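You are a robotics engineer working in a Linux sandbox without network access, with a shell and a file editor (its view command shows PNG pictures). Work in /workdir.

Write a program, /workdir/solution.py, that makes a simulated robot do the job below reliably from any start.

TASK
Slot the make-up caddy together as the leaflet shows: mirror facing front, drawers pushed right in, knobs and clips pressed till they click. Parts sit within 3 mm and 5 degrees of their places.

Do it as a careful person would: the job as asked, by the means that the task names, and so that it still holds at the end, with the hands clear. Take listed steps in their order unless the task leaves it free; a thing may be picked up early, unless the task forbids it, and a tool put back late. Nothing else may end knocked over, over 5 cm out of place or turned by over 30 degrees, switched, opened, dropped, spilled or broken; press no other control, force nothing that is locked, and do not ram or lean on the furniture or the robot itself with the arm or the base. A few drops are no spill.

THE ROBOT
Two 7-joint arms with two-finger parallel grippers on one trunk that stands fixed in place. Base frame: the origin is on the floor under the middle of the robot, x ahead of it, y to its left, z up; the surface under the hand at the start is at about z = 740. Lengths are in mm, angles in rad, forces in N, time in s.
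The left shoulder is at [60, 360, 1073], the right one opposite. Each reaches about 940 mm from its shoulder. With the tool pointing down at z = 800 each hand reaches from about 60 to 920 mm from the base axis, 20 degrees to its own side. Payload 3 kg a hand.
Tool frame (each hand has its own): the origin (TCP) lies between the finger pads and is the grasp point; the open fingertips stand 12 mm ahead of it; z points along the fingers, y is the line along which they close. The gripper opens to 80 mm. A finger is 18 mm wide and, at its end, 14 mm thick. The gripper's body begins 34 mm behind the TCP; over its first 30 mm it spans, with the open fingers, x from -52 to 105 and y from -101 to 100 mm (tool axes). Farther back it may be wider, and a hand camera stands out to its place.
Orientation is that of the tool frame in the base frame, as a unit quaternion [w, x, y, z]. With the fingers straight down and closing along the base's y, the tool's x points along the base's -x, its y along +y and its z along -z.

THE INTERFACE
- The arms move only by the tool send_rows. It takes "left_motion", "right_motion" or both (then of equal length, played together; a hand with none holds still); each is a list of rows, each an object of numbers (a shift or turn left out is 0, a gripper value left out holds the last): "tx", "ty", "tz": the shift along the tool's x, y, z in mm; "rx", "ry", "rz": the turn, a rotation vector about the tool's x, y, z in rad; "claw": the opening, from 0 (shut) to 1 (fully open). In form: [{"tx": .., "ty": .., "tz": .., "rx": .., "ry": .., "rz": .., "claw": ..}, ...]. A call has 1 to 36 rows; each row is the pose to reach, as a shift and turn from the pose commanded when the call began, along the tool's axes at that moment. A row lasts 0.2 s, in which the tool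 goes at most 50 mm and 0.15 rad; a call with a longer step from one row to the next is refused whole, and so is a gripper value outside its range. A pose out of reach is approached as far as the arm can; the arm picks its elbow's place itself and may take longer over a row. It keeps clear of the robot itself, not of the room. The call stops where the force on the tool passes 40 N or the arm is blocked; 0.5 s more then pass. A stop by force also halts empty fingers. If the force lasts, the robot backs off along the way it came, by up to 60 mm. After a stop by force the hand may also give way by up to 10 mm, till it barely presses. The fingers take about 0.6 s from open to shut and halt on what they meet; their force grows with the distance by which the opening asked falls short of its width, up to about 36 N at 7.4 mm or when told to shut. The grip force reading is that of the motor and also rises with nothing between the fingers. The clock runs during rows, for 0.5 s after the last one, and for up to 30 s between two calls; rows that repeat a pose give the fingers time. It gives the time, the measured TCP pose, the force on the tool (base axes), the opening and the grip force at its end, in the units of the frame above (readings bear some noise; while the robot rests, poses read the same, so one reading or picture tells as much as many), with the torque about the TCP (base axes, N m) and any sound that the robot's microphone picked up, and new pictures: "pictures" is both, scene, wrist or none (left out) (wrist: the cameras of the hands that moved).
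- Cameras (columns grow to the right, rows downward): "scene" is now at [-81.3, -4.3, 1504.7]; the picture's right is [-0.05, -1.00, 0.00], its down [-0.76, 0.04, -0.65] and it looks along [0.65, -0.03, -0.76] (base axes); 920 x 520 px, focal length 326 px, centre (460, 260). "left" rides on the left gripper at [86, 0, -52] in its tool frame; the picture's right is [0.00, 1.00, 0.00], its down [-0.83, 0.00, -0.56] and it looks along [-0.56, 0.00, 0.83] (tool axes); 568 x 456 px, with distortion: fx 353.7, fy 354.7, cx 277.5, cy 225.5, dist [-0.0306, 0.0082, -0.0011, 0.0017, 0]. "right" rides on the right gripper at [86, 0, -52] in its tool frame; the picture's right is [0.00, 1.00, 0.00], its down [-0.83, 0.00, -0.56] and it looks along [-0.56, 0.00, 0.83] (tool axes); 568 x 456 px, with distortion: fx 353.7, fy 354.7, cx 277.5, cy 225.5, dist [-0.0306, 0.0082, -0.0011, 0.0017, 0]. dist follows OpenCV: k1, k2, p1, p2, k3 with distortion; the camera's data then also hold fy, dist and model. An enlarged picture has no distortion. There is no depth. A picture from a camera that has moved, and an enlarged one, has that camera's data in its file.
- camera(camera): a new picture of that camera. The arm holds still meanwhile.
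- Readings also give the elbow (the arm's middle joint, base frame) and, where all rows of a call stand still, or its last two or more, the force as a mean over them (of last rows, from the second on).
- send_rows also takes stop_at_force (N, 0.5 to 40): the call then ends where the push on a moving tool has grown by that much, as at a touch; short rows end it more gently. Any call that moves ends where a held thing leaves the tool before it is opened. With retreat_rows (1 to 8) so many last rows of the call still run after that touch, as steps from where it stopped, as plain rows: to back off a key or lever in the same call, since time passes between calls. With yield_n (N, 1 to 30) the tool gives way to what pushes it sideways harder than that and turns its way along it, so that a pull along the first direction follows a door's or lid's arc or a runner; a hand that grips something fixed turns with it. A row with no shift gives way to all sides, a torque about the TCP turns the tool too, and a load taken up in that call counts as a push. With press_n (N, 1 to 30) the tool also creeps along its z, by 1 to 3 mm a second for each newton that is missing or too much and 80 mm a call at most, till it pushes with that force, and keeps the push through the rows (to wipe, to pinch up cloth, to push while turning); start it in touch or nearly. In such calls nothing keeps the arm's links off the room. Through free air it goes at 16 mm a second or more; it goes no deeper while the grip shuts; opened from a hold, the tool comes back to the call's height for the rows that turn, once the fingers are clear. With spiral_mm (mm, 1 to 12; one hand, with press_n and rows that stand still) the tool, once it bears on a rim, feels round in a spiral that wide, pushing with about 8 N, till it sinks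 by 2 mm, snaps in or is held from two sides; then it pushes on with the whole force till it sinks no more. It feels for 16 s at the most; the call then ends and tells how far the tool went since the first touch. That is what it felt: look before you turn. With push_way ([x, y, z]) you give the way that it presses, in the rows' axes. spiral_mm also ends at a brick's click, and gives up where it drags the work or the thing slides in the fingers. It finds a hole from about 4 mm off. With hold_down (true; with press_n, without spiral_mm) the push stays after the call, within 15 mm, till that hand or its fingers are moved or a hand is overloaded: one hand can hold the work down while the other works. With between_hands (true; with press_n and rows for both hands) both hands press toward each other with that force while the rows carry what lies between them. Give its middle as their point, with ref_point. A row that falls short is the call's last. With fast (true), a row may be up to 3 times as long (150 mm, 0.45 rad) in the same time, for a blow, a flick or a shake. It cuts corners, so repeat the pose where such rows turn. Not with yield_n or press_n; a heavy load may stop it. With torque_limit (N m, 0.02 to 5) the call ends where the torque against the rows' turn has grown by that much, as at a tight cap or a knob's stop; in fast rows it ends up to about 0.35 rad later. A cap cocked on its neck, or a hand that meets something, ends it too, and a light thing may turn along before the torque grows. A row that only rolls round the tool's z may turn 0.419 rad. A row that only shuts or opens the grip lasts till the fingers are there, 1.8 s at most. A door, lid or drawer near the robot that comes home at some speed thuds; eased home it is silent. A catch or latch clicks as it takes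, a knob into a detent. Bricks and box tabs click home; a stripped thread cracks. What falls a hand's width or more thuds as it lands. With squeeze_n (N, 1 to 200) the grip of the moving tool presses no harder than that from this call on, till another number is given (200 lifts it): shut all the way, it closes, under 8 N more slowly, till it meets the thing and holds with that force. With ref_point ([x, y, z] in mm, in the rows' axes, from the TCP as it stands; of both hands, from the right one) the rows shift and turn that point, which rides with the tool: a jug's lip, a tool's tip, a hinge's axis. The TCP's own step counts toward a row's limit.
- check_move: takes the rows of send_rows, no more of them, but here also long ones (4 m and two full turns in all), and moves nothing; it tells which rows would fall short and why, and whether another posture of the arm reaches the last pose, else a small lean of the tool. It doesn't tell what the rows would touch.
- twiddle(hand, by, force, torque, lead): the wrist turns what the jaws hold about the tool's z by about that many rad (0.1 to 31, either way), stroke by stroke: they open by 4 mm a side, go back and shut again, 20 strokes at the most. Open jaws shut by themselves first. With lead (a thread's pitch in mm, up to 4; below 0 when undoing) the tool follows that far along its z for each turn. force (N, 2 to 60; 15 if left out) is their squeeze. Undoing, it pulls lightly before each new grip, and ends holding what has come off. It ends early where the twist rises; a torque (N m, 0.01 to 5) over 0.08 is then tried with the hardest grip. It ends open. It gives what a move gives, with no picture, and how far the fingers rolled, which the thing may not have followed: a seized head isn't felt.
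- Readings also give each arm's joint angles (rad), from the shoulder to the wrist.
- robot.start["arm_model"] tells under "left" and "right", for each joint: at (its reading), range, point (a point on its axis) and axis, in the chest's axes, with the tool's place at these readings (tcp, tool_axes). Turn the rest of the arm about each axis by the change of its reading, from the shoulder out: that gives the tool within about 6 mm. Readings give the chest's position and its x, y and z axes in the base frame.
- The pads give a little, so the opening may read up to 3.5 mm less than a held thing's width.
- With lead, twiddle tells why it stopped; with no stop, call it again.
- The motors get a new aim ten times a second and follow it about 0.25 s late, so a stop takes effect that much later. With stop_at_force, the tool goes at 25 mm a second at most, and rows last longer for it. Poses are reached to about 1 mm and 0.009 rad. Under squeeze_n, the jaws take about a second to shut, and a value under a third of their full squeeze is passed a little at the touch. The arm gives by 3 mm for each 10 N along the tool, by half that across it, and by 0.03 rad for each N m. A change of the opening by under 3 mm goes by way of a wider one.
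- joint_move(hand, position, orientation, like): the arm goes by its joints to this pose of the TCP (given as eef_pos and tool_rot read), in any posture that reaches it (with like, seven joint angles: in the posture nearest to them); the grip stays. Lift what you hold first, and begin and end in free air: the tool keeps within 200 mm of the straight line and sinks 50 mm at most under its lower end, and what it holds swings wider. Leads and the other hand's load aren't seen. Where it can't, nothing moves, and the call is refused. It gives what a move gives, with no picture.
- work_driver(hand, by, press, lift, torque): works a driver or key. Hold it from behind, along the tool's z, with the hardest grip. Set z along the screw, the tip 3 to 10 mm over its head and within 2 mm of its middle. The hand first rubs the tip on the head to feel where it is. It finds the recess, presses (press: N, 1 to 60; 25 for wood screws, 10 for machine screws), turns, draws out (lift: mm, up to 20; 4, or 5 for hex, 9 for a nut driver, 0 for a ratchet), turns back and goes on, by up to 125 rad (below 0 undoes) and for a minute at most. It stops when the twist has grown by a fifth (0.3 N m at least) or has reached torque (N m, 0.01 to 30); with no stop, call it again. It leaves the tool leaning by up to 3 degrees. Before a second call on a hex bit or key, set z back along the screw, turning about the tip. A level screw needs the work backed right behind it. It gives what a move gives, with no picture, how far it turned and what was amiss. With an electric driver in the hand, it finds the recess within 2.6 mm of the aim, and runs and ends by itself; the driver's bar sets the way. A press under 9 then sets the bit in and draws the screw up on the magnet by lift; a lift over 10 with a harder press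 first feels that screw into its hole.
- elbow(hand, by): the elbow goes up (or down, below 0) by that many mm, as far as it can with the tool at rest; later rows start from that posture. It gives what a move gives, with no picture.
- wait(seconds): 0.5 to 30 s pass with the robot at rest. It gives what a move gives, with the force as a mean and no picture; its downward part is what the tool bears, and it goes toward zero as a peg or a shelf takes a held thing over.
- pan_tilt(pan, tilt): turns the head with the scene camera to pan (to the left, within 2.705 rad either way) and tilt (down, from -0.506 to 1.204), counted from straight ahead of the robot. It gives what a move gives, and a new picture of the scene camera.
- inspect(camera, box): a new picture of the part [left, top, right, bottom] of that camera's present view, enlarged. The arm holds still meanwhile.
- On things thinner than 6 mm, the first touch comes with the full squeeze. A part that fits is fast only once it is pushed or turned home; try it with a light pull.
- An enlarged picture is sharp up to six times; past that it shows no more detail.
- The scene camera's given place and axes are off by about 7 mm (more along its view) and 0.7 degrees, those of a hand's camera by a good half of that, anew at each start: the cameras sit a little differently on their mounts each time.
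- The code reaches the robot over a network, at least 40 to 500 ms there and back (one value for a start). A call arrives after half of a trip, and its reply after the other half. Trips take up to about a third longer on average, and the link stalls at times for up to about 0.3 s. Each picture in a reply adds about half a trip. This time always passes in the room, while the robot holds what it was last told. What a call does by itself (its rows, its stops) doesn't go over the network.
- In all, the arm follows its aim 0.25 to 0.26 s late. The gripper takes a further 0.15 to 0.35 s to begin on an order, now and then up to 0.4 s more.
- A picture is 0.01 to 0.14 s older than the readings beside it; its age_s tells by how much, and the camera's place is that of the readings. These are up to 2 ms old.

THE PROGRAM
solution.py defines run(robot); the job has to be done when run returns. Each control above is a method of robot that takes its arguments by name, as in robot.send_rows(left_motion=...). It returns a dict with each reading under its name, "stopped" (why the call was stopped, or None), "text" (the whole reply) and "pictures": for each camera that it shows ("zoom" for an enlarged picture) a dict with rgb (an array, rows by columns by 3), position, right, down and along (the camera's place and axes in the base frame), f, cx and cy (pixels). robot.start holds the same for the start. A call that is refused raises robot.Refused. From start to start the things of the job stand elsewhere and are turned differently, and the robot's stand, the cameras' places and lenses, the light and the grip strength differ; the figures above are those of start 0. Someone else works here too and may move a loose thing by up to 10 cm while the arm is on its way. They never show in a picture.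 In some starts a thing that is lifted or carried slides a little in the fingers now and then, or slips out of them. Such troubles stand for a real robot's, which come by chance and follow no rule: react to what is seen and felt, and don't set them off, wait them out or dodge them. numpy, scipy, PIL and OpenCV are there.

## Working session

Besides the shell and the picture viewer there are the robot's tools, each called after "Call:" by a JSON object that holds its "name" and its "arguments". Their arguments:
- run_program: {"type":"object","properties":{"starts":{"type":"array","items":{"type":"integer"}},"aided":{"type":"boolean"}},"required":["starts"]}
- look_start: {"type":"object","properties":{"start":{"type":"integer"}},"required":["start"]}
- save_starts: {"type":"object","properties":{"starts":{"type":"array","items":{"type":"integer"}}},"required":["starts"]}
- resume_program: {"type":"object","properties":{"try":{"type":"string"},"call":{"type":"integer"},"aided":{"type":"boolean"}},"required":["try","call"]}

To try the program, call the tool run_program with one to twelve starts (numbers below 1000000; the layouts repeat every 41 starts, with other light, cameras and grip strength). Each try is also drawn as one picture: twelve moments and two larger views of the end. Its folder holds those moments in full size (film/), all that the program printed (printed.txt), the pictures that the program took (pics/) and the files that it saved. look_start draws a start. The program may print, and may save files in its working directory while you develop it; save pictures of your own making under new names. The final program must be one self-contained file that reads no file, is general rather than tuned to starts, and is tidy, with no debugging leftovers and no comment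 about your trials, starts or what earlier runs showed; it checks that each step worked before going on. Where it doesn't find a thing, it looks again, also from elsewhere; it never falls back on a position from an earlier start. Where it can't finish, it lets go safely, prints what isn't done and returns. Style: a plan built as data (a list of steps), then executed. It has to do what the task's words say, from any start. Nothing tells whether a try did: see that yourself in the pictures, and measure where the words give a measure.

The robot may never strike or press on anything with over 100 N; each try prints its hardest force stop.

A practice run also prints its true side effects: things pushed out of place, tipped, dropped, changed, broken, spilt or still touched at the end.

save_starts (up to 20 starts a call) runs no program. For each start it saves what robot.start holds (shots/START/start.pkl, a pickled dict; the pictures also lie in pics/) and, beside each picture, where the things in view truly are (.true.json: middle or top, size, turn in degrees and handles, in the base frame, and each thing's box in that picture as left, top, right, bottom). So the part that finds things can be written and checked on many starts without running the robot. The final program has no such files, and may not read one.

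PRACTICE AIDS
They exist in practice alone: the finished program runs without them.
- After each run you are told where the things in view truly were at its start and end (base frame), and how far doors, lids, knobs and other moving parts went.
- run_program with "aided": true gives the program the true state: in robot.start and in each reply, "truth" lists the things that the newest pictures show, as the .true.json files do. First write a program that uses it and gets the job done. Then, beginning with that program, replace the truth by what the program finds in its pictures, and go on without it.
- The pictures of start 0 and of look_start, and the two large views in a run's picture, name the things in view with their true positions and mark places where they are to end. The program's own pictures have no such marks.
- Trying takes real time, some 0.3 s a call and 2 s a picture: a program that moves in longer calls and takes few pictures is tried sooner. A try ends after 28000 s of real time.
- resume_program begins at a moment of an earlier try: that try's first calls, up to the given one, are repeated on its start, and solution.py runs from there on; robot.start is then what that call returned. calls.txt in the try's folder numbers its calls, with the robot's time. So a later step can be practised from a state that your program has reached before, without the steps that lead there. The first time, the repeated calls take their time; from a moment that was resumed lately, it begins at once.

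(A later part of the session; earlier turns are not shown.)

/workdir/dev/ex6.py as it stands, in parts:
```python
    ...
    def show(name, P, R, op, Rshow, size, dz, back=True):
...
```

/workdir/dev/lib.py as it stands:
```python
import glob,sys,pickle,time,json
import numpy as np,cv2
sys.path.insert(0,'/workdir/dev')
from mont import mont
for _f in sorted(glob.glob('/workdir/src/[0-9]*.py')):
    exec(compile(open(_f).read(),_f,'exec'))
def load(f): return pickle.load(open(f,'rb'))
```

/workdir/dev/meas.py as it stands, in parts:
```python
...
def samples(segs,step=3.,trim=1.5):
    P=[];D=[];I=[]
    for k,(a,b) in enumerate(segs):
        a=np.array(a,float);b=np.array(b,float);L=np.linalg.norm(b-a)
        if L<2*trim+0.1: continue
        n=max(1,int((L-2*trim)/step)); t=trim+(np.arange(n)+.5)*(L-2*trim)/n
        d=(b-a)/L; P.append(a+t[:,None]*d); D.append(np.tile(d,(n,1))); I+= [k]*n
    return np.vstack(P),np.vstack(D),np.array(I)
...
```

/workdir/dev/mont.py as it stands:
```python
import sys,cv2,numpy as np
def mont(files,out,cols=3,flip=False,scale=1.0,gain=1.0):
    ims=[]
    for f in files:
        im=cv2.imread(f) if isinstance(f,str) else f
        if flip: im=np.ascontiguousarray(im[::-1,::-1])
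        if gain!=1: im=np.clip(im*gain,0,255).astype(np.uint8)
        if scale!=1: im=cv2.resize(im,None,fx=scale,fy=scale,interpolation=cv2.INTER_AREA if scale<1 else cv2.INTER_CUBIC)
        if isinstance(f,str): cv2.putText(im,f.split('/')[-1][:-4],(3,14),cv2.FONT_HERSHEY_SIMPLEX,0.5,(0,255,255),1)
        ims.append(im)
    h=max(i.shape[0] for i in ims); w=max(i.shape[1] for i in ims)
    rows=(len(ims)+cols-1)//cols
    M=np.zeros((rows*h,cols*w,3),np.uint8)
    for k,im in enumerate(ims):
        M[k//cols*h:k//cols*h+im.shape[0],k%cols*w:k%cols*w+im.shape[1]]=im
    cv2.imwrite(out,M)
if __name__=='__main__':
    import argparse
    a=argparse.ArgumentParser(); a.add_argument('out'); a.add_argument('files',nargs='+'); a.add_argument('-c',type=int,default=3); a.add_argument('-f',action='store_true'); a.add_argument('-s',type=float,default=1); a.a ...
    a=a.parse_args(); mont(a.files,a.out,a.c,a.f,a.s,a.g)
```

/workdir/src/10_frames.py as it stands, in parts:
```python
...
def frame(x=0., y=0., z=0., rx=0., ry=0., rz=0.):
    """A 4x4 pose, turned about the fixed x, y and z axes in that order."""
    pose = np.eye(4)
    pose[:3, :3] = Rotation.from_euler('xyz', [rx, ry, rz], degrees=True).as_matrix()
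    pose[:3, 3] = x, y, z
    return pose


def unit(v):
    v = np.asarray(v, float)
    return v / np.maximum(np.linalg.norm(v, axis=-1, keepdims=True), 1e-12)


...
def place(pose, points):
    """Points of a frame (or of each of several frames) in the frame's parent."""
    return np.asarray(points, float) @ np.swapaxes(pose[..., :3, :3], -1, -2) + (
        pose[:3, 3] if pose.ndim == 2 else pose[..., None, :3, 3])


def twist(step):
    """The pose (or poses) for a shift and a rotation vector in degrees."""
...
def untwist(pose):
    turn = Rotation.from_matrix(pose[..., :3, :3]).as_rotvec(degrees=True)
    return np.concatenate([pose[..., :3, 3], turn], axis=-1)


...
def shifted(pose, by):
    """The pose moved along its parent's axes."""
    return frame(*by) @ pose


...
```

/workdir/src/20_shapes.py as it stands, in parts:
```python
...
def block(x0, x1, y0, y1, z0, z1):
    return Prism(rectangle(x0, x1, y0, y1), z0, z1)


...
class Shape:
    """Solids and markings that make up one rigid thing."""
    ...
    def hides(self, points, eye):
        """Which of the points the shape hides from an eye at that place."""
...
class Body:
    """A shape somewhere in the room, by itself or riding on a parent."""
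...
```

View /workdir/pics/m1.png

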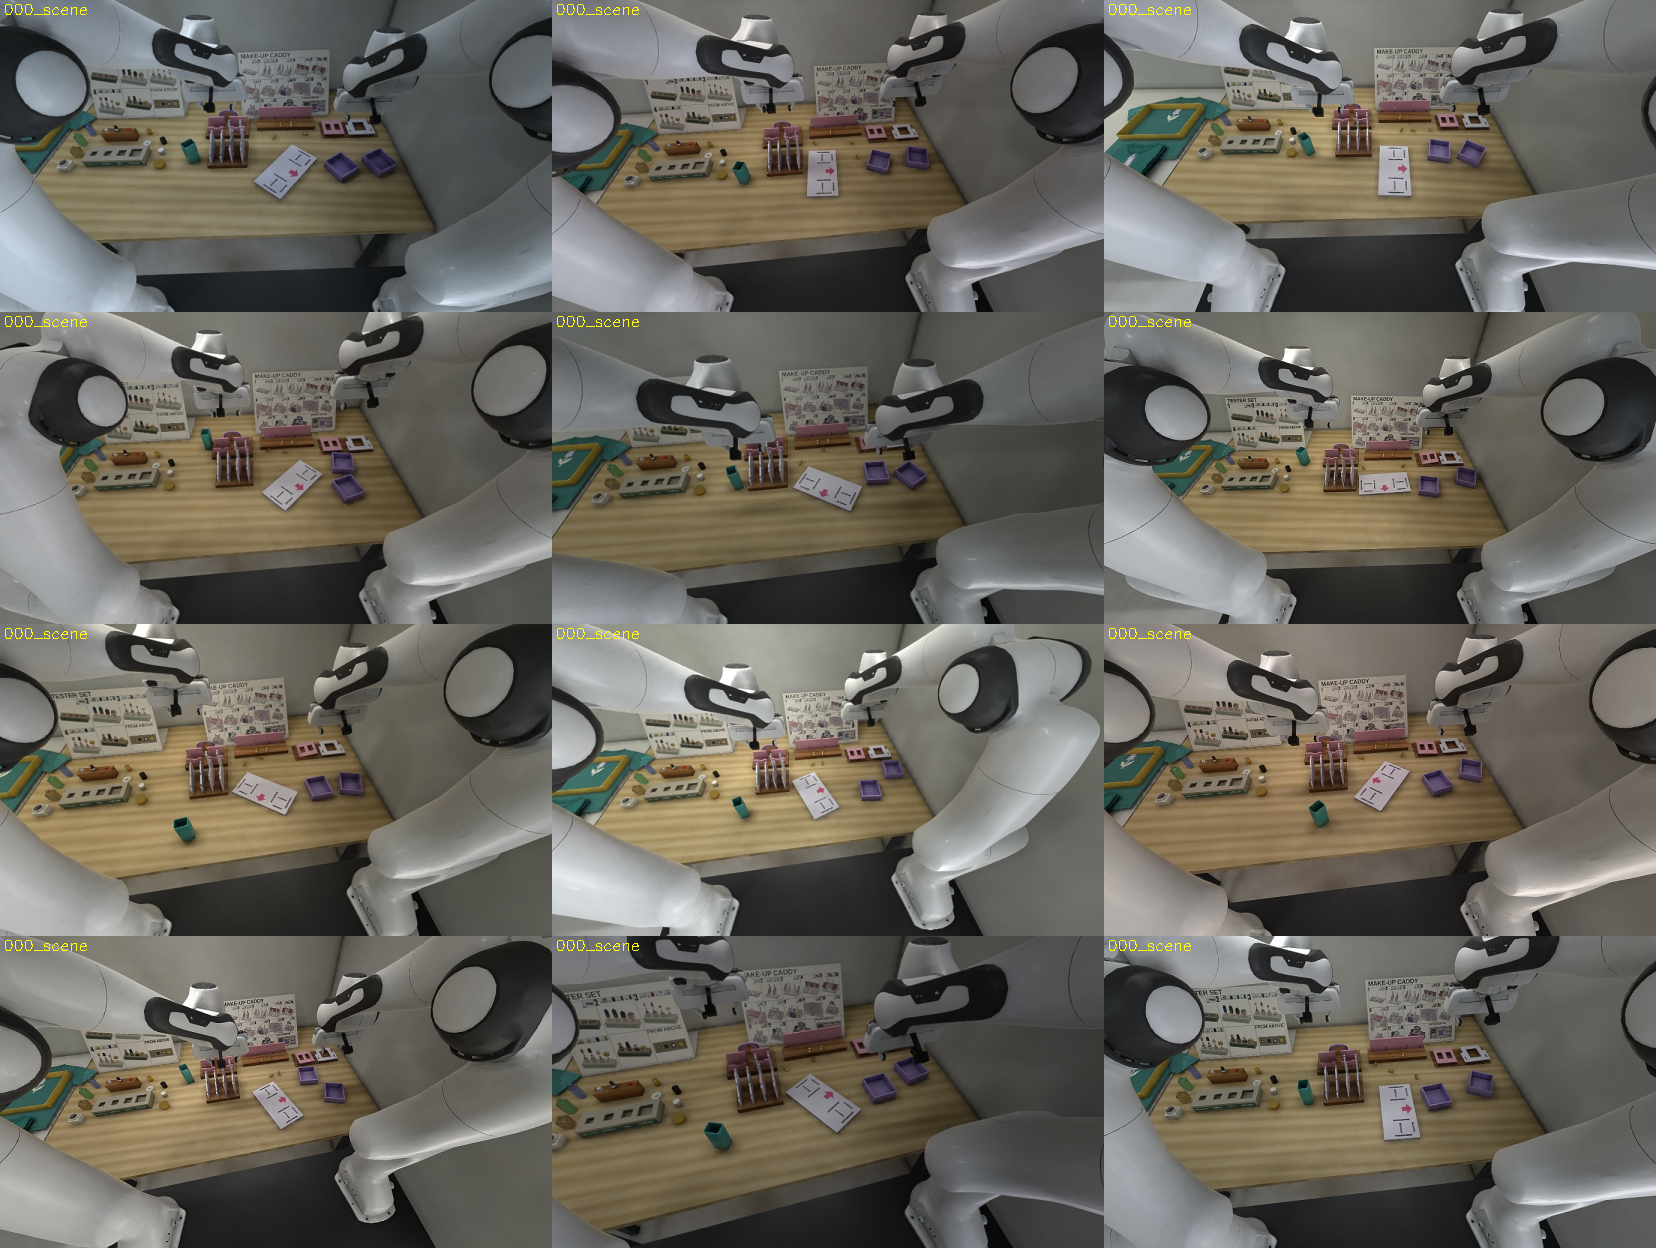

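```bash
cd /workdir/dev; cat > col.py <<'E'
from lib import *
col={'table':(0,200,255),'white':(255,255,255),'pink':(180,120,255),'purple':(255,60,160),'teal':(160,200,0),'brown':(20,60,160)}
im=np.zeros((900,1800,3),np.uint8)
for k in range(-12,13):
  for o in (0,900):
    cv2.line(im,(o+450+k*35,0),(o+450+k*35,900),(60,60,60) if k%5 else (120,120,120),1); cv2.line(im,(o,450+k*35),(o+900,450+k*35),(60,60,60) if k%5 else (120,120,120),1)
rng=np.random.default_rng(0)
tabs=[]
for n in range(30):
    s=load(f'../shots/{n}/start.pkl'); p=s['pictures']['scene']
    th=json.load(open(f'../shots/{n}/pics/000_scene.true.json'))['things']
    C=np.stack([p['right'],p['down'],p['along']],1)
    def px(P):
        q=(np.array(P)-p['position'])@C; uv=(q[:,:2]/q[:,2:]*p['f']+[p['cx'],p['cy']]).round().astype(int)
        uv=np.clip(uv,0,[919,519]); return cv2.GaussianBlur(p['rgb'].astype('f'),(0,0),.7)[uv[:,1],uv[:,0]]
    g=lambda nm:[t for t in th if t['name']==nm]
    U=lambda c,r,N=12:np.array(c)+rng.uniform(-1,1,(N,3))*r
    b=g('long back board')[0]['centre']; S={}
    S['table']=px(U([330,b[1]+30,740],[40,150,0],30))
    S['white']=px(U(np.array(g('caddy base')[0]['centre'])+[0,0,6],[10,10,0]))
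    S['pink']=px(U(np.array(b)+[0,0,12],[0,90,4]))
    S['purple']=px(U(g('small drawer')[0]['centre'],[20,20,0]))
    S['teal']=px(U(g('brush cup')[0]['centre'],[3,3,25])) if g('brush cup') else px(U(b,0))
    S['brown']=px(U(np.array(b)+[-45,0,-28],[2,100,0]))
    f=lambda c:np.c_[np.log((c[:,0]+2)/(c[:,1]+2)),np.log((c[:,2]+2)/(c[:,1]+2))]
    t=np.median(f(S['table']),0); tabs.append(np.r_[t,np.median(f(S['white']),0),np.median(S['table'][:,1]),np.median(S['white'][:,1])])
    for k,c in S.items():
        for a in f(c):
            cv2.circle(im,(int(450+a[0]*350),int(450-a[1]*350)),1,col[k],-1)
            a=a-t+[.14,-.52]; cv2.circle(im,(int(1350+a[0]*350),int(450-a[1]*350)),1,col[k],-1)
cv2.imwrite('../pics/m1.png',cv2.resize(im,None,fx=.7,fy=.7,interpolation=cv2.INTER_AREA)*1)
tabs=np.array(tabs); np.set_printoptions(precision=2,suppress=True); print(tabs.min(0),np.median(tabs,0),tabs.max(0))
E
python col.py
```

```text
[ 0.06 -0.35 -0.04 -0.02 90.46 87.41] [  0.13  -0.32   0.04   0.04 118.01 150.26] [  0.18  -0.22   0.55   0.24 140.   190.66]
```

View /workdir/pics/m1.png

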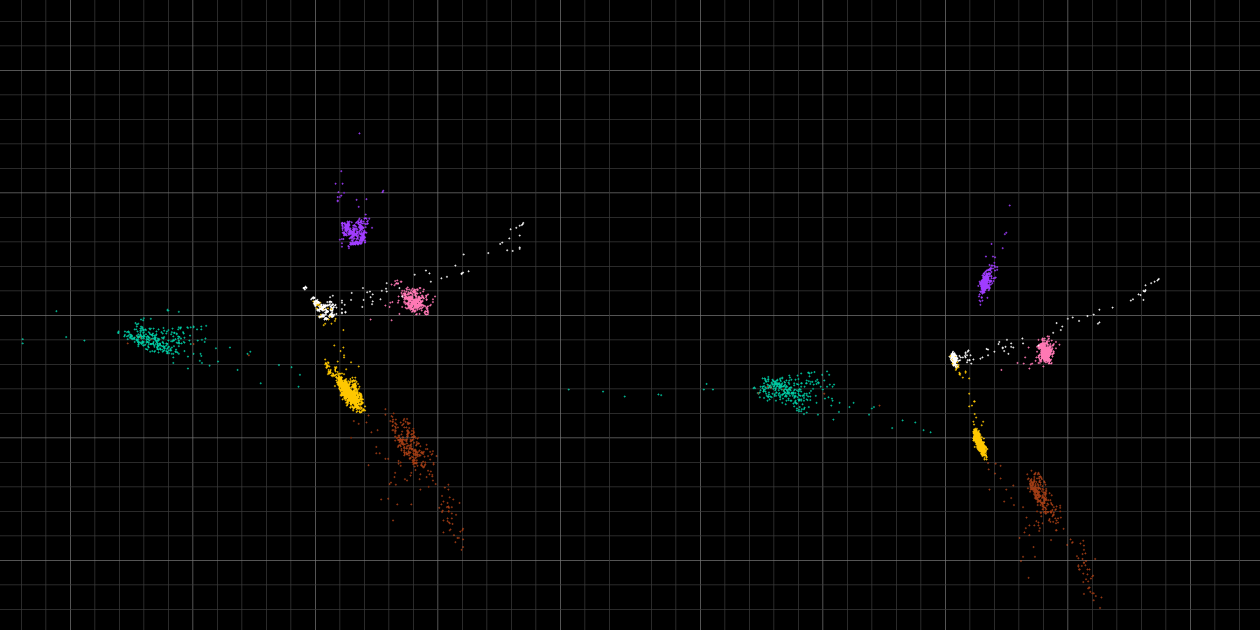

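```bash
cd /workdir/src && cat > 30_vision.py <<'E'


# ---------------------------------------------------------------------- seeing

# log(red / green) and log(blue / green) of each material
TINTS = {'white': (.04, .03), 'table': (.13, -.32), 'pink': (.40, .06), 'purple': (.16, .34),
         'teal': (-.55, -.10), 'brown': (.40, -.52), 'brass': (.22, -.75)}
DIRECTIONS = 8


class View:
    """An undistorted picture with its camera's pose (x right, y down, z ahead)."""

    def __init__(self, picture, pose, screens=(), hand=None):
        self.pose, self.screens, self.hand = pose, screens, hand
        self.focal, self.centre = picture['f'], np.array([picture['cx'], picture['cy']])
        self.rgb = picture['rgb']
        self.image = cv2.GaussianBlur(self.rgb.astype(np.float32), (0, 0), .9)
        self.size = np.array(self.image.shape[1::-1])
        logs = np.log(self.image + 2)
        self.tint = logs[..., [0, 2]] - logs[..., [1]]
        self.material = np.argmin([((self.tint - np.float32(t)) ** 2).sum(-1) for t in TINTS.values()], 0)
        self.edge_maps = {}

    def project(self, points):
        """Pixels and depths of points in the room."""
        local = place(inv(self.pose), points)
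        depth = np.maximum(local[..., 2], 1.)
        return local[..., :2] / depth[..., None] * self.focal + self.centre, depth

    def holds(self, pixels, border=4):
        return ((pixels >= border) & (pixels < self.size - border)).all(-1)

    def look_up(self, image, pixels, *layer):
        cell = np.clip(pixels + .5, 0, self.size - 1).astype(int)
        return image[(*layer, cell[..., 1], cell[..., 0])]

    def on_level(self, pixels, z):
        """Where the rays through the pixels meet the level z."""
        flat = (np.asarray(pixels, float) - self.centre) / self.focal
        rays = np.concatenate([flat, np.ones_like(flat[..., :1])], -1) @ self.pose[:3, :3].T
        return self.pose[:3, 3] + rays * (z - self.pose[2, 3]) / np.minimum(rays[..., 2:], -1e-3)

    def mask(self, colour):
        return (self.material == list(TINTS).index(colour)) & (self.image.max(-1) > 22)

    def edge_map(self, colour):
        """For each direction, how many pixels it is to the next such edge beside that colour."""
        if colour not in self.edge_maps:
            logs = np.log(self.image + 25)
            dx, dy = (np.int16(cv2.Sobel(logs, cv2.CV_32F, *d) * 250) for d in ((1, 0), (0, 1)))
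            edges = (cv2.Canny(dx, dy, 22, 45, L2gradient=True) > 0) & (
                cv2.dilate(np.uint8(self.mask(colour)), np.ones((7, 7))) > 0)
            dx, dy = np.float32(dx), np.float32(dy)
            across = np.arctan2(2 * (dx * dy).sum(-1), (dx * dx - dy * dy).sum(-1)) / (2 * np.pi) * DIRECTIONS
            off = [abs((across - k + DIRECTIONS / 2) % DIRECTIONS - DIRECTIONS / 2) for k in range(DIRECTIONS)]
            self.edge_maps[colour] = np.stack([
                cv2.distanceTransform(np.uint8(~(edges & (o < 1))), cv2.DIST_L2, 3) for o in off])
        return self.edge_maps[colour]

    def across(self, points, directions):
        """Pixels, depths, and the normals in the picture, of edge samples."""
        pixels, depth = self.project(points)
        along = unit(self.project(points + directions * .1)[0] - pixels)
        return pixels, depth, along[:, ::-1] * [-1, 1]

    def nearest_edge(self, pixels, normals, reach):
        """How far along its normal each pixel's likeliest edge is, and how clear it is (0 to 1)."""
        steps = np.arange(-np.ceil(reach) - 1.5, np.ceil(reach) + 1.6, .5)
        profile = 0
        for aside in (-1.5, 0, 1.5):
            at = np.float32((pixels + aside * normals[:, ::-1] * [1, -1])[:, None] + steps[:, None] * normals[:, None])
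            profile = profile + cv2.remap(self.image, at, None, cv2.INTER_CUBIC, borderMode=cv2.BORDER_REPLICATE) / 3
        slope = np.linalg.norm(profile[:, 2:] - profile[:, :-2], axis=2)
        slope /= .02 * profile.mean((1, 2))[:, None] + 1.2
        before, here, after, steps = slope[:, :-2], slope[:, 1:-1], slope[:, 2:], steps[2:-2]
        clear = here ** 2 / (here ** 2 + 1) * ((here >= before) & (here >= after) & (here > .5))
        best = (np.arange(len(pixels)), (clear * here ** .25 * np.exp(-(steps / reach) ** 2)).argmax(1))
        bend = np.minimum(before[best] - 2 * here[best] + after[best], -1e-6)
        return steps[best[1]] + .25 * np.clip((before[best] - after[best]) / bend, -2, 2), clear[best]

    def unhidden(self, points, scene):
        seen = self.holds(self.project(points)[0])
        return seen & ~hidden_from(self.pose[:3, 3], points, [*scene, *self.screens], seen)

    def edges_of(self, bodies, scene):
        """Places and directions of the bodies' edges that the picture should show."""
        found = []
        for body in bodies:
            table, pose = body.shape.edges, body.pose
            sight = unit(place(inv(pose), self.pose[:3, 3]) - table[:, :3])
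            one, other = ((table[:, k:k + 3] * sight).sum(1) > 0 for k in (6, 9))
            shown = np.where(one & other, table[:, 12] > 0, (one | other) & (table[:, 13] == 0))
            shown &= abs((table[:, 3:6] * sight).sum(1)) < .95
            found.append(np.c_[place(pose, table[shown, :3]), table[shown, 3:6] @ pose[:3, :3].T])
        found = np.vstack(found)
        found = found[self.unhidden(found[:, :3], scene)]
        return found[:, :3], found[:, 3:]

    def skin_of(self, bodies, scene, most=400):
        """Points on the bodies that the picture should show, and the number of each one's material."""
        points = [place(body.pose, thinned(body.shape.skin, most)) for body in bodies]
        kinds = np.repeat([list(TINTS).index(body.shape.colour) for body in bodies], [len(p) for p in points])
        seen = self.unhidden(np.vstack(points), scene)
        return np.vstack(points)[seen], kinds[seen]


def thinned(items, most):
    return items[np.linspace(0, len(items) - 1, min(most, len(items))).astype(int)]


def hidden_from(eye, points, bodies, asked=True):
    hidden = np.zeros(len(points), bool)
    for body in bodies:
        rest, back = np.flatnonzero(asked & ~hidden), inv(body.pose)
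        if len(rest):
            hidden[rest] = body.shape.hides(place(back, points[rest]), place(back, eye))
    return hidden


class Guess:
    """Bodies that move as one with the first, and how far off (mm, degrees) they may be along an anchor's axes."""

    def __init__(self, bodies, spread, anchor=None):
        self.bodies, self.spread = bodies, np.array(spread, float)
        self.anchor = frame(*bodies[0].middle) if anchor is None else anchor
        self.first = [body.pose for body in bodies]
        self.step, self.support, self.seen = np.zeros(6), 0., 0

    def motion(self, step):
        return self.anchor @ twist(step) @ inv(self.anchor)

    def settle_at(self, step):
        self.step = step
        for body, pose in zip(self.bodies, self.first):
            body.pose = self.motion(step) @ pose


def search(guess, views, scene, tries=600, rounds=6):
    """Moves a guess to where edges and colours match best within its spread, and returns that match."""
    clues = []
    for view in views:
        points, directions = (thinned(part, 220) for part in view.edges_of(guess.bodies, scene))
        if len(points) > 5:
            normals = view.across(points, directions)[2]
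            kinds = np.round(np.arctan2(normals[:, 1], normals[:, 0]) / np.pi * DIRECTIONS).astype(int) % DIRECTIONS
            skin, materials = (thinned(part, 80) for part in view.skin_of(guess.bodies, scene))
            maps = [view.edge_map(colour) for colour in {body.shape.colour for body in guess.bodies}]
            clues.append((view, points, kinds, np.bincount(kinds)[kinds] ** -.5, np.min(maps, 0), skin, materials))
    if not clues:
        return 0.

    def match(steps, tolerance):
        motions, total = guess.motion(steps) @ inv(guess.motion(guess.step)), 0
        for view, points, kinds, weights, edge_map, skin, materials in clues:
            pixels, depth = view.project(place(motions, points))
            off = view.look_up(edge_map, pixels, kinds) / np.maximum(tolerance * view.focal / depth, 1.2)
            total = total + np.where(view.holds(pixels), 1 / (1 + off ** 2), .3) @ weights / weights.sum()
            if len(skin):
                total += .4 * (view.look_up(view.material, view.project(place(motions, skin))[0]) == materials).mean(1)
        return total / len(clues) - .004 * ((steps / guess.spread) ** 2).sum(1)

    dice = np.random.default_rng(0)
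    best, spread = guess.step[None], guess.spread
    tolerance = max(.35 * spread[:3].max(), .6)
    for _ in range(rounds):
        steps = np.vstack([best, best[dice.integers(len(best), size=tries)] + dice.normal(size=(tries, 6)) * spread])
        scores = match(steps, tolerance)
        best = steps[np.argsort(-scores)[:tries // 30]]
        spread, tolerance = spread * .55, max(tolerance * .6, .4)
    guess.settle_at(best[0])
    return scores.max()


def refine(guesses, views, scene, eyes=(), reaches=(4, 3, 2, 1.5)):
    """Fits the guesses to the edges in all views at once. Each view may be a little off,
    and the camera mounts of the hands in eyes are fitted too."""
    play = np.array([.25, .25, .25, .04, .04, .04])
    spreads = np.r_[[g.spread for g in guesses] + [play] * len(views) + [[4, 4, 5, .6, .6, .6]] * len(eyes)]
    state = np.zeros_like(spreads)
    state[:len(guesses)] = [g.step for g in guesses]
    first = [view.pose for view in views]

    def pull(gradient, points, pose):
        turn = np.cross(points - pose[:3, 3], gradient) * np.radians(1)
        return np.c_[gradient @ pose[:3, :3], turn @ pose[:3, :3]]

    for reach in reaches:
        rows = []
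        for (v, view), (g, guess) in itertools.product(enumerate(views), enumerate(guesses)):
            points, directions = view.edges_of(guess.bodies, scene)
            if not len(points):
                continue
            pixels, depth, normals = view.across(points, directions)
            offset, clear = view.nearest_edge(pixels, normals, reach)
            slant = ((pixels - view.centre) * normals).sum(1)
            gradient = np.c_[normals * view.focal, -slant] @ view.pose[:3, :3].T / depth[:, None]
            jacobian = np.zeros((len(points), *state.shape))
            jacobian[:, g] = pull(gradient, points, shifted(guess.anchor, guess.anchor[:3, :3] @ guess.step[:3]))
            jacobian[:, len(guesses) + v] = -pull(gradient, points, view.pose)
            if view.hand in eyes:
                jacobian[:, len(guesses) + len(views) + eyes.index(view.hand)] = jacobian[:, len(guesses) + v]
            noise = np.hypot(.4, .15 * view.focal / depth)
            rows.append((jacobian.reshape(len(points), -1) / noise[:, None], offset / noise, clear,
                         np.full(len(points), g)))
        if not rows:
            break
        jacobian, offset, clear, owner = (np.concatenate(part) for part in zip(*rows))
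        change, prior = np.zeros(state.size), spreads.ravel() ** -2.
        for slack in (reach, reach / 2, 1, 1):
            weight = .5 * clear / (1 + ((offset - jacobian @ change) / max(slack, 1)) ** 2)
            change = np.linalg.solve((jacobian.T * weight) @ jacobian + np.diag(prior),
                                     jacobian.T @ (weight * offset) - prior * state.ravel())
        state += change.reshape(state.shape)
        agrees = (clear > .3) & (abs(offset - jacobian @ change) < 2)
        for g, guess in enumerate(guesses):
            guess.settle_at(state[g])
            guess.seen = int((owner == g).sum())
            guess.support = agrees[owner == g].sum() / max(guess.seen, 1)
        for v, view in enumerate(views):
            mount = state[len(guesses) + len(views) + eyes.index(view.hand)] if view.hand in eyes else np.zeros(6)
            view.pose = first[v] @ twist(mount) @ twist(state[len(guesses) + v])
    for k, hand in enumerate(eyes):
        hand.eye = hand.eye @ twist(state[len(guesses) + len(views) + k])


def fit(guesses, views, scene):
    for guess in guesses:
        search(guess, views, scene)
    refine(guesses, views, scene)
E
cat >> /workdir/dev/lib.py <<'E'
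def overlay(view,bodies,scene,scale=2,flip=True,gain=1.2):
    im=cv2.resize(np.clip(view.rgb[...,::-1]*gain,0,255).astype(np.uint8),None,fx=scale,fy=scale,interpolation=cv2.INTER_CUBIC)
    P,D=view.edges_of(bodies,scene)
    if len(P):
        px,d,n=view.across(P,D); off,cl=view.nearest_edge(px,n,1.5)
        ok=(cl>.3)&(abs(off)<2*np.hypot(.4,.15*view.focal/d))
        for p,o in zip(px,ok):
            cv2.circle(im,tuple(np.int32(((p+.5)*scale-.5)*16)),int(8*scale),(0,255,0) if o else (0,0,255),-1,cv2.LINE_AA,4)
    return np.ascontiguousarray(im[::-1,::-1]) if flip and view.pose[2,1]>0 else im
def oldview(f,h,cal=True):
    import meas
    d=load('/workdir/runs/'+f+'.pkl'); p=meas.L0(f,h) if cal else d['pic']
    T=aim(p['position'],p['along'],p['down']); v=View(p,T); v.state=d['state']; v.extra=d['extra']; return v
def toolpose(st,h):
    T=np.eye(4); q=st[h+'_tool_rot']; T[:3,:3]=Rotation.from_quat([*q[1:],q[0]]).as_matrix(); T[:3,3]=st[h+'_eef_pos']; return T
np.set_printoptions(precision=2,suppress=True,linewidth=170)
E
cd /workdir/dev; cat ex6.py; cat > t1.py <<'E'
from lib import *
v=oldview('006_start0/wl0_0','left'); v2=oldview('006_start0/wl1_0','left')
rack=Body('rack',Shape('brown',[block(511,645,95,254.5,740,762)]),np.eye(4))
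B=[Body('rp',RIGHT_POST_WALL,frame(578,113,753.5)),Body('lp',LEFT_POST_WALL,frame(578,153.5,753.5)),Body('s1',SIDE_WALL,frame(578,196,753.5)),Body('s2',SIDE_WALL,frame(578,238,753.5))]
rng=np.random.default_rng(1)
P0=[b.pose for b in B]
for k in range(4):
  for b,p in zip(B,P0): b.pose=shifted(p,rng.normal(size=3)*[4,4,.5])
  t=time.time()
  G=[Guess([b],[5,5,1,2,.5,1]) for b in B]
  fit(G,[v,v2] if k<2 else [v],B+[rack]); print(round(time.time()-t,2))
  for g in G: print(untwist(g.bodies[0].pose),g.seen,round(g.support,2))
  if k==1: mont([overlay(x,B,B+[rack],1.5) for x in (v,v2)],'../pics/m1.png',2)
E
python t1.py
```

```text
def run(robot):
    b = Bot(robot)
    G = np.array([430, 120, 1000.])
    p, R = cam_pose(G + [0, 0, -50], 90, 15, 330)
    jgo(b, 'right', p, R)
    def show(name, P, R, op, Rshow, size, dz, back=True):
        P = np.array(P, float)
        jgo(b, 'left', [P[0], P[1], 1000], R); claw(b, 'left', op / 80)
        b.move('left', P + [0, 0, 20], R); b.move('left', P, R, step=5)
        claw(b, 'left', 0)
        b.move('left', P + [0, 0, 30], R, step=5); print(b.last['left_wrist_force'])
        b.move('left', [P[0], P[1], max(1020, P[2] + 190)], R)
        jgo(b, 'left', G, Rshow); b.last = robot.wait(seconds=0.5); print(name, b.last['left_wrist_force'], b.last['left_grip_width'])
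        zoom_at(b, 'right', G + [0, 0, dz], size, name + '_0')
        zoom_at(b, 'right', G + [0, 0, dz*1.7], size/2, name + '_1')
        b.snap('left', name + '_own')
        jgo(b, 'left', [P[0], P[1], max(1020, P[2] + 190)], R)
        if back:
            b.move('left', P + [0, 0, 30], R); b.move('left', P + [0, 0, 1], R, step=5, stop_at_force=8); claw(b, 'left', op / 80)
            b.move('left', [P[0], P[1], 1000], R)
    show('post', [598, 113, 905], DOWN, 16, DOWN, 240, -75)
    show('side', [622, 238, 828], Ry(40) @ DOWN, 16, Ry(40) @ DOWN, 170, -40)
    show('div', [746, 240, 810], Rz(-90) @ DOWN, 16, DOWN, 130, -30)
    show('front', [701, 240, 785], Rx(-30) @ Rz(-90) @ DOWN, 16, Ry(-30) @ DOWN, 130, -20)
    show('mirror', [790, 192, 812], Rz(-90) @ DOWN, 16, DOWN, 150, -30)
0.89
[578.83 111.28 753.46  -0.16   0.01   0.21] 686 0.9
[578.08 153.44 753.41  -0.12   0.22   0.19] 653 0.87
[577.79 197.95 752.84   1.93   0.13   1.09] 420 0.87
[577.97 237.68 752.87  -0.12  -0.03   0.3 ] 509 0.92
0.72
[578.89 111.18 753.36  -0.17   0.02   0.21] 686 0.9
[578.14 153.45 753.36  -0.1    0.22   0.18] 639 0.87
[577.86 197.9  752.79   1.91   0.13   1.07] 420 0.88
[578.02 237.65 752.84  -0.12  -0.02   0.28] 509 0.92
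0.35
[579.05 111.08 753.26  -0.2   -0.08   0.22] 451 0.89
[578.95 153.21 753.78  -0.21  -0.24   0.19] 306 0.91
[578.09 198.1  753.35   2.15  -0.11   1.18] 159 0.91
[577.79 237.66 753.47   0.05  -0.08   0.34] 218 0.93
0.36
[579.01 111.01 753.25  -0.2   -0.07   0.22] 451 0.88
[578.94 153.14 753.67  -0.21  -0.23   0.18] 305 0.9
[577.97 198.02 753.49   2.15  -0.08   1.17] 159 0.91
[577.8  237.6  753.35   0.04  -0.08   0.32] 218 0.93
```

View /workdir/pics/m1.png

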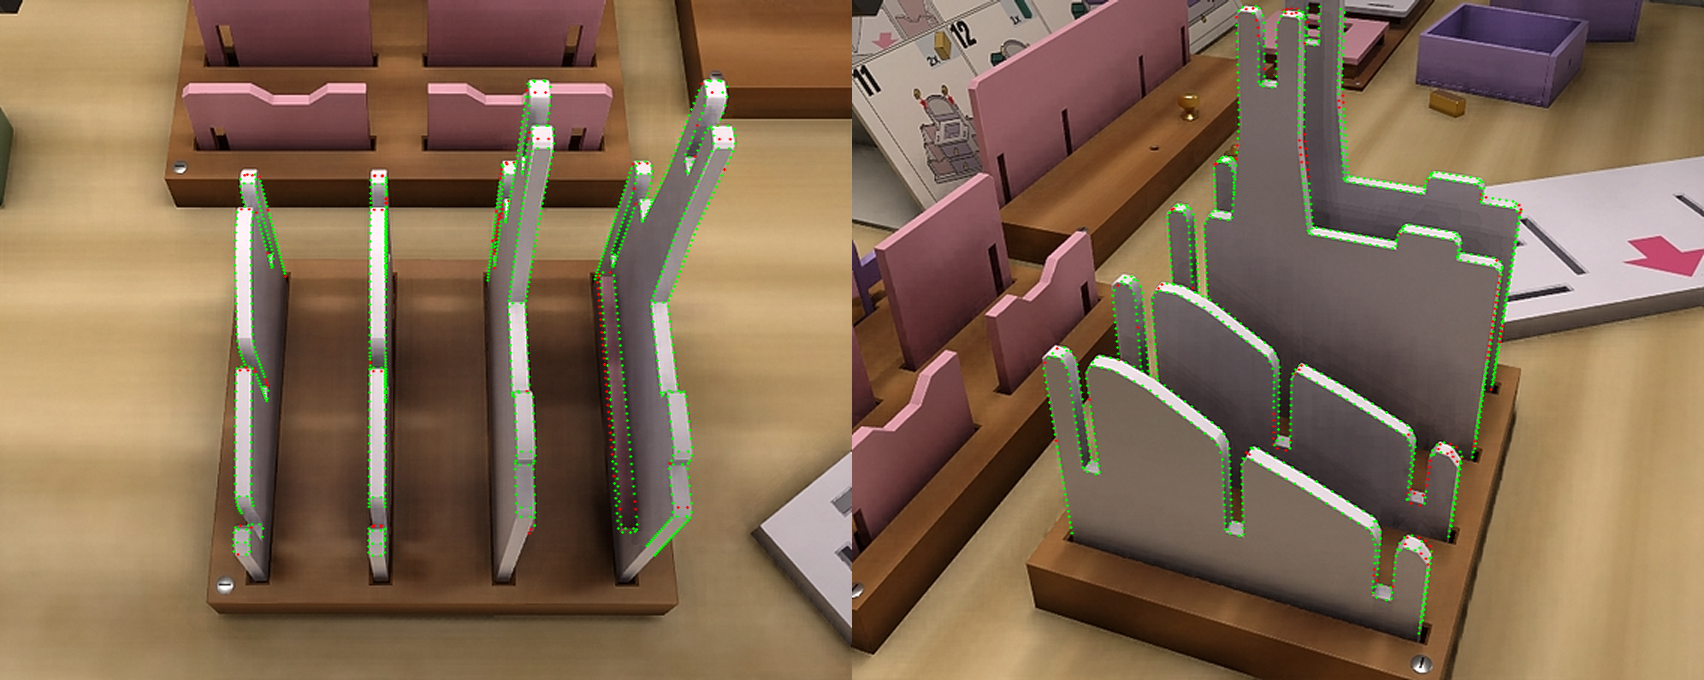

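```bash
cd /workdir/dev; cat >> lib.py <<'E'
def rectify(view,T,ur,vr,s=5,w=0,outline=None,gain=1.3,grid=10):
    """T: frame whose x,y span the plane"""
    u=np.arange(ur[0],ur[1],1/s); v=np.arange(vr[1],vr[0],-1/s)
    U,V=np.meshgrid(u,v); px=view.project(place(T,np.stack([U,V,U*0+w],-1)))[0].astype('f')
    im=np.clip(cv2.remap(np.ascontiguousarray(view.rgb[...,::-1]),px,None,cv2.INTER_CUBIC)*gain,0,255).astype(np.uint8)
    ov=im.copy()
    if grid:
        for a in np.arange(np.ceil(ur[0]/grid)*grid,ur[1],grid):
            c=int(round((a-ur[0])*s)); cv2.line(ov,(c,0),(c,im.shape[0]),(255,255,0),1); cv2.putText(im,f'{a:g}',(c+1,10),0,0.35,(0,255,255),1)
        for a in np.arange(np.ceil(vr[0]/grid)*grid,vr[1],grid):
            c=int(round((vr[1]-a)*s)); cv2.line(ov,(0,c),(im.shape[1],c),(255,255,0),1); cv2.putText(im,f'{a:g}',(0,c-1),0,0.35,(0,255,255),1)
        im=cv2.addWeighted(im,.85,ov,.15,0)
    for loop in outline or []:
        p=np.c_[(loop[:,0]-ur[0])*s,(vr[1]-loop[:,1])*s]
        cv2.polylines(im,[np.int32(p*16)],True,(0,255,0),1,cv2.LINE_AA,4)
    return im
E
cat > t2.py <<'E'
from lib import *
ims=[]
for name,shape,rack,P,R in (('post',RIGHT_POST_WALL,frame(578,113,753.5),[598,113,905],frame(ry=180)),('side',SIDE_WALL,frame(578,238,753),[622,238,828],frame(ry=220)),
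   ('div',DIVIDER,frame(746,240,753.5,rz=90),[746,240,810],frame(ry=180,rz=-90)),('front',POCKET_FRONT,frame(701,240,753.5,rz=90),[701,240,785],frame(rx=-30)@frame(ry=180,rz=-90)),('mirror',MIRROR,frame(790,192,746,rz=-90),[790,192,812],frame(ry=180,rz=-90))):
    vs=[oldview(f'009_start0/{name}_{k}','right') for k in (0,1)]
    tool=toolpose(vs[0].state,'left'); b=Body(name,shape,tool@inv(frame(*P)@R)@rack)
    g=Guess([b],[3,.3,3,.3,2,.3],tool); fit([g],vs[:1],[b]); print(name,g.step,g.support,untwist(inv(tool)@b.pose))
    T=b.pose@UPRIGHT; w=2.5*np.sign(place(inv(T),vs[0].pose[:3,3])[2])
    s={'post':5.5,'side':7,'div':7,'front':7,'mirror':7}[name]
    ims.append(rectify(vs[0],T,(shape.low[0]-4,shape.high[0]+4),(shape.low[2]-3,shape.high[2]+3),s,w,shape.solids[0].outline.loops))
mont(ims[:2],'../pics/m1.png',2); mont([ims[2],ims[3],ims[4]],'../pics/m2.png',3,scale=.8)
E
python t2.py
```

```text
post [ 0.09  0.21  0.38  0.3  -0.03  0.  ] 0.8505154639175257 [ 20.    -0.59 151.89  -0.   179.97   0.48]
side [ 0.45 -0.09 -0.22 -0.04  0.    0.12] 0.8366533864541833 [-14.05  -0.06  85.51  -0.17 140.     0.  ]
div [-0.46 -0.17  0.6  -0.25 -0.22 -0.06] 0.9050279329608939 [ -0.69   0.08  57.1  179.75  -0.1    0.35]
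front [-1.82 -0.07  7.75 -0.04  2.94  0.18] 0.8366013071895425 [ 15.31   0.    34.18 172.53   0.25 -51.01]
mirror [ 1.25 -0.09 -0.63  0.19 -0.43  0.14] 0.7058823529411765 [  0.75  -0.3   65.36  -0.23 179.57   0.29]
```

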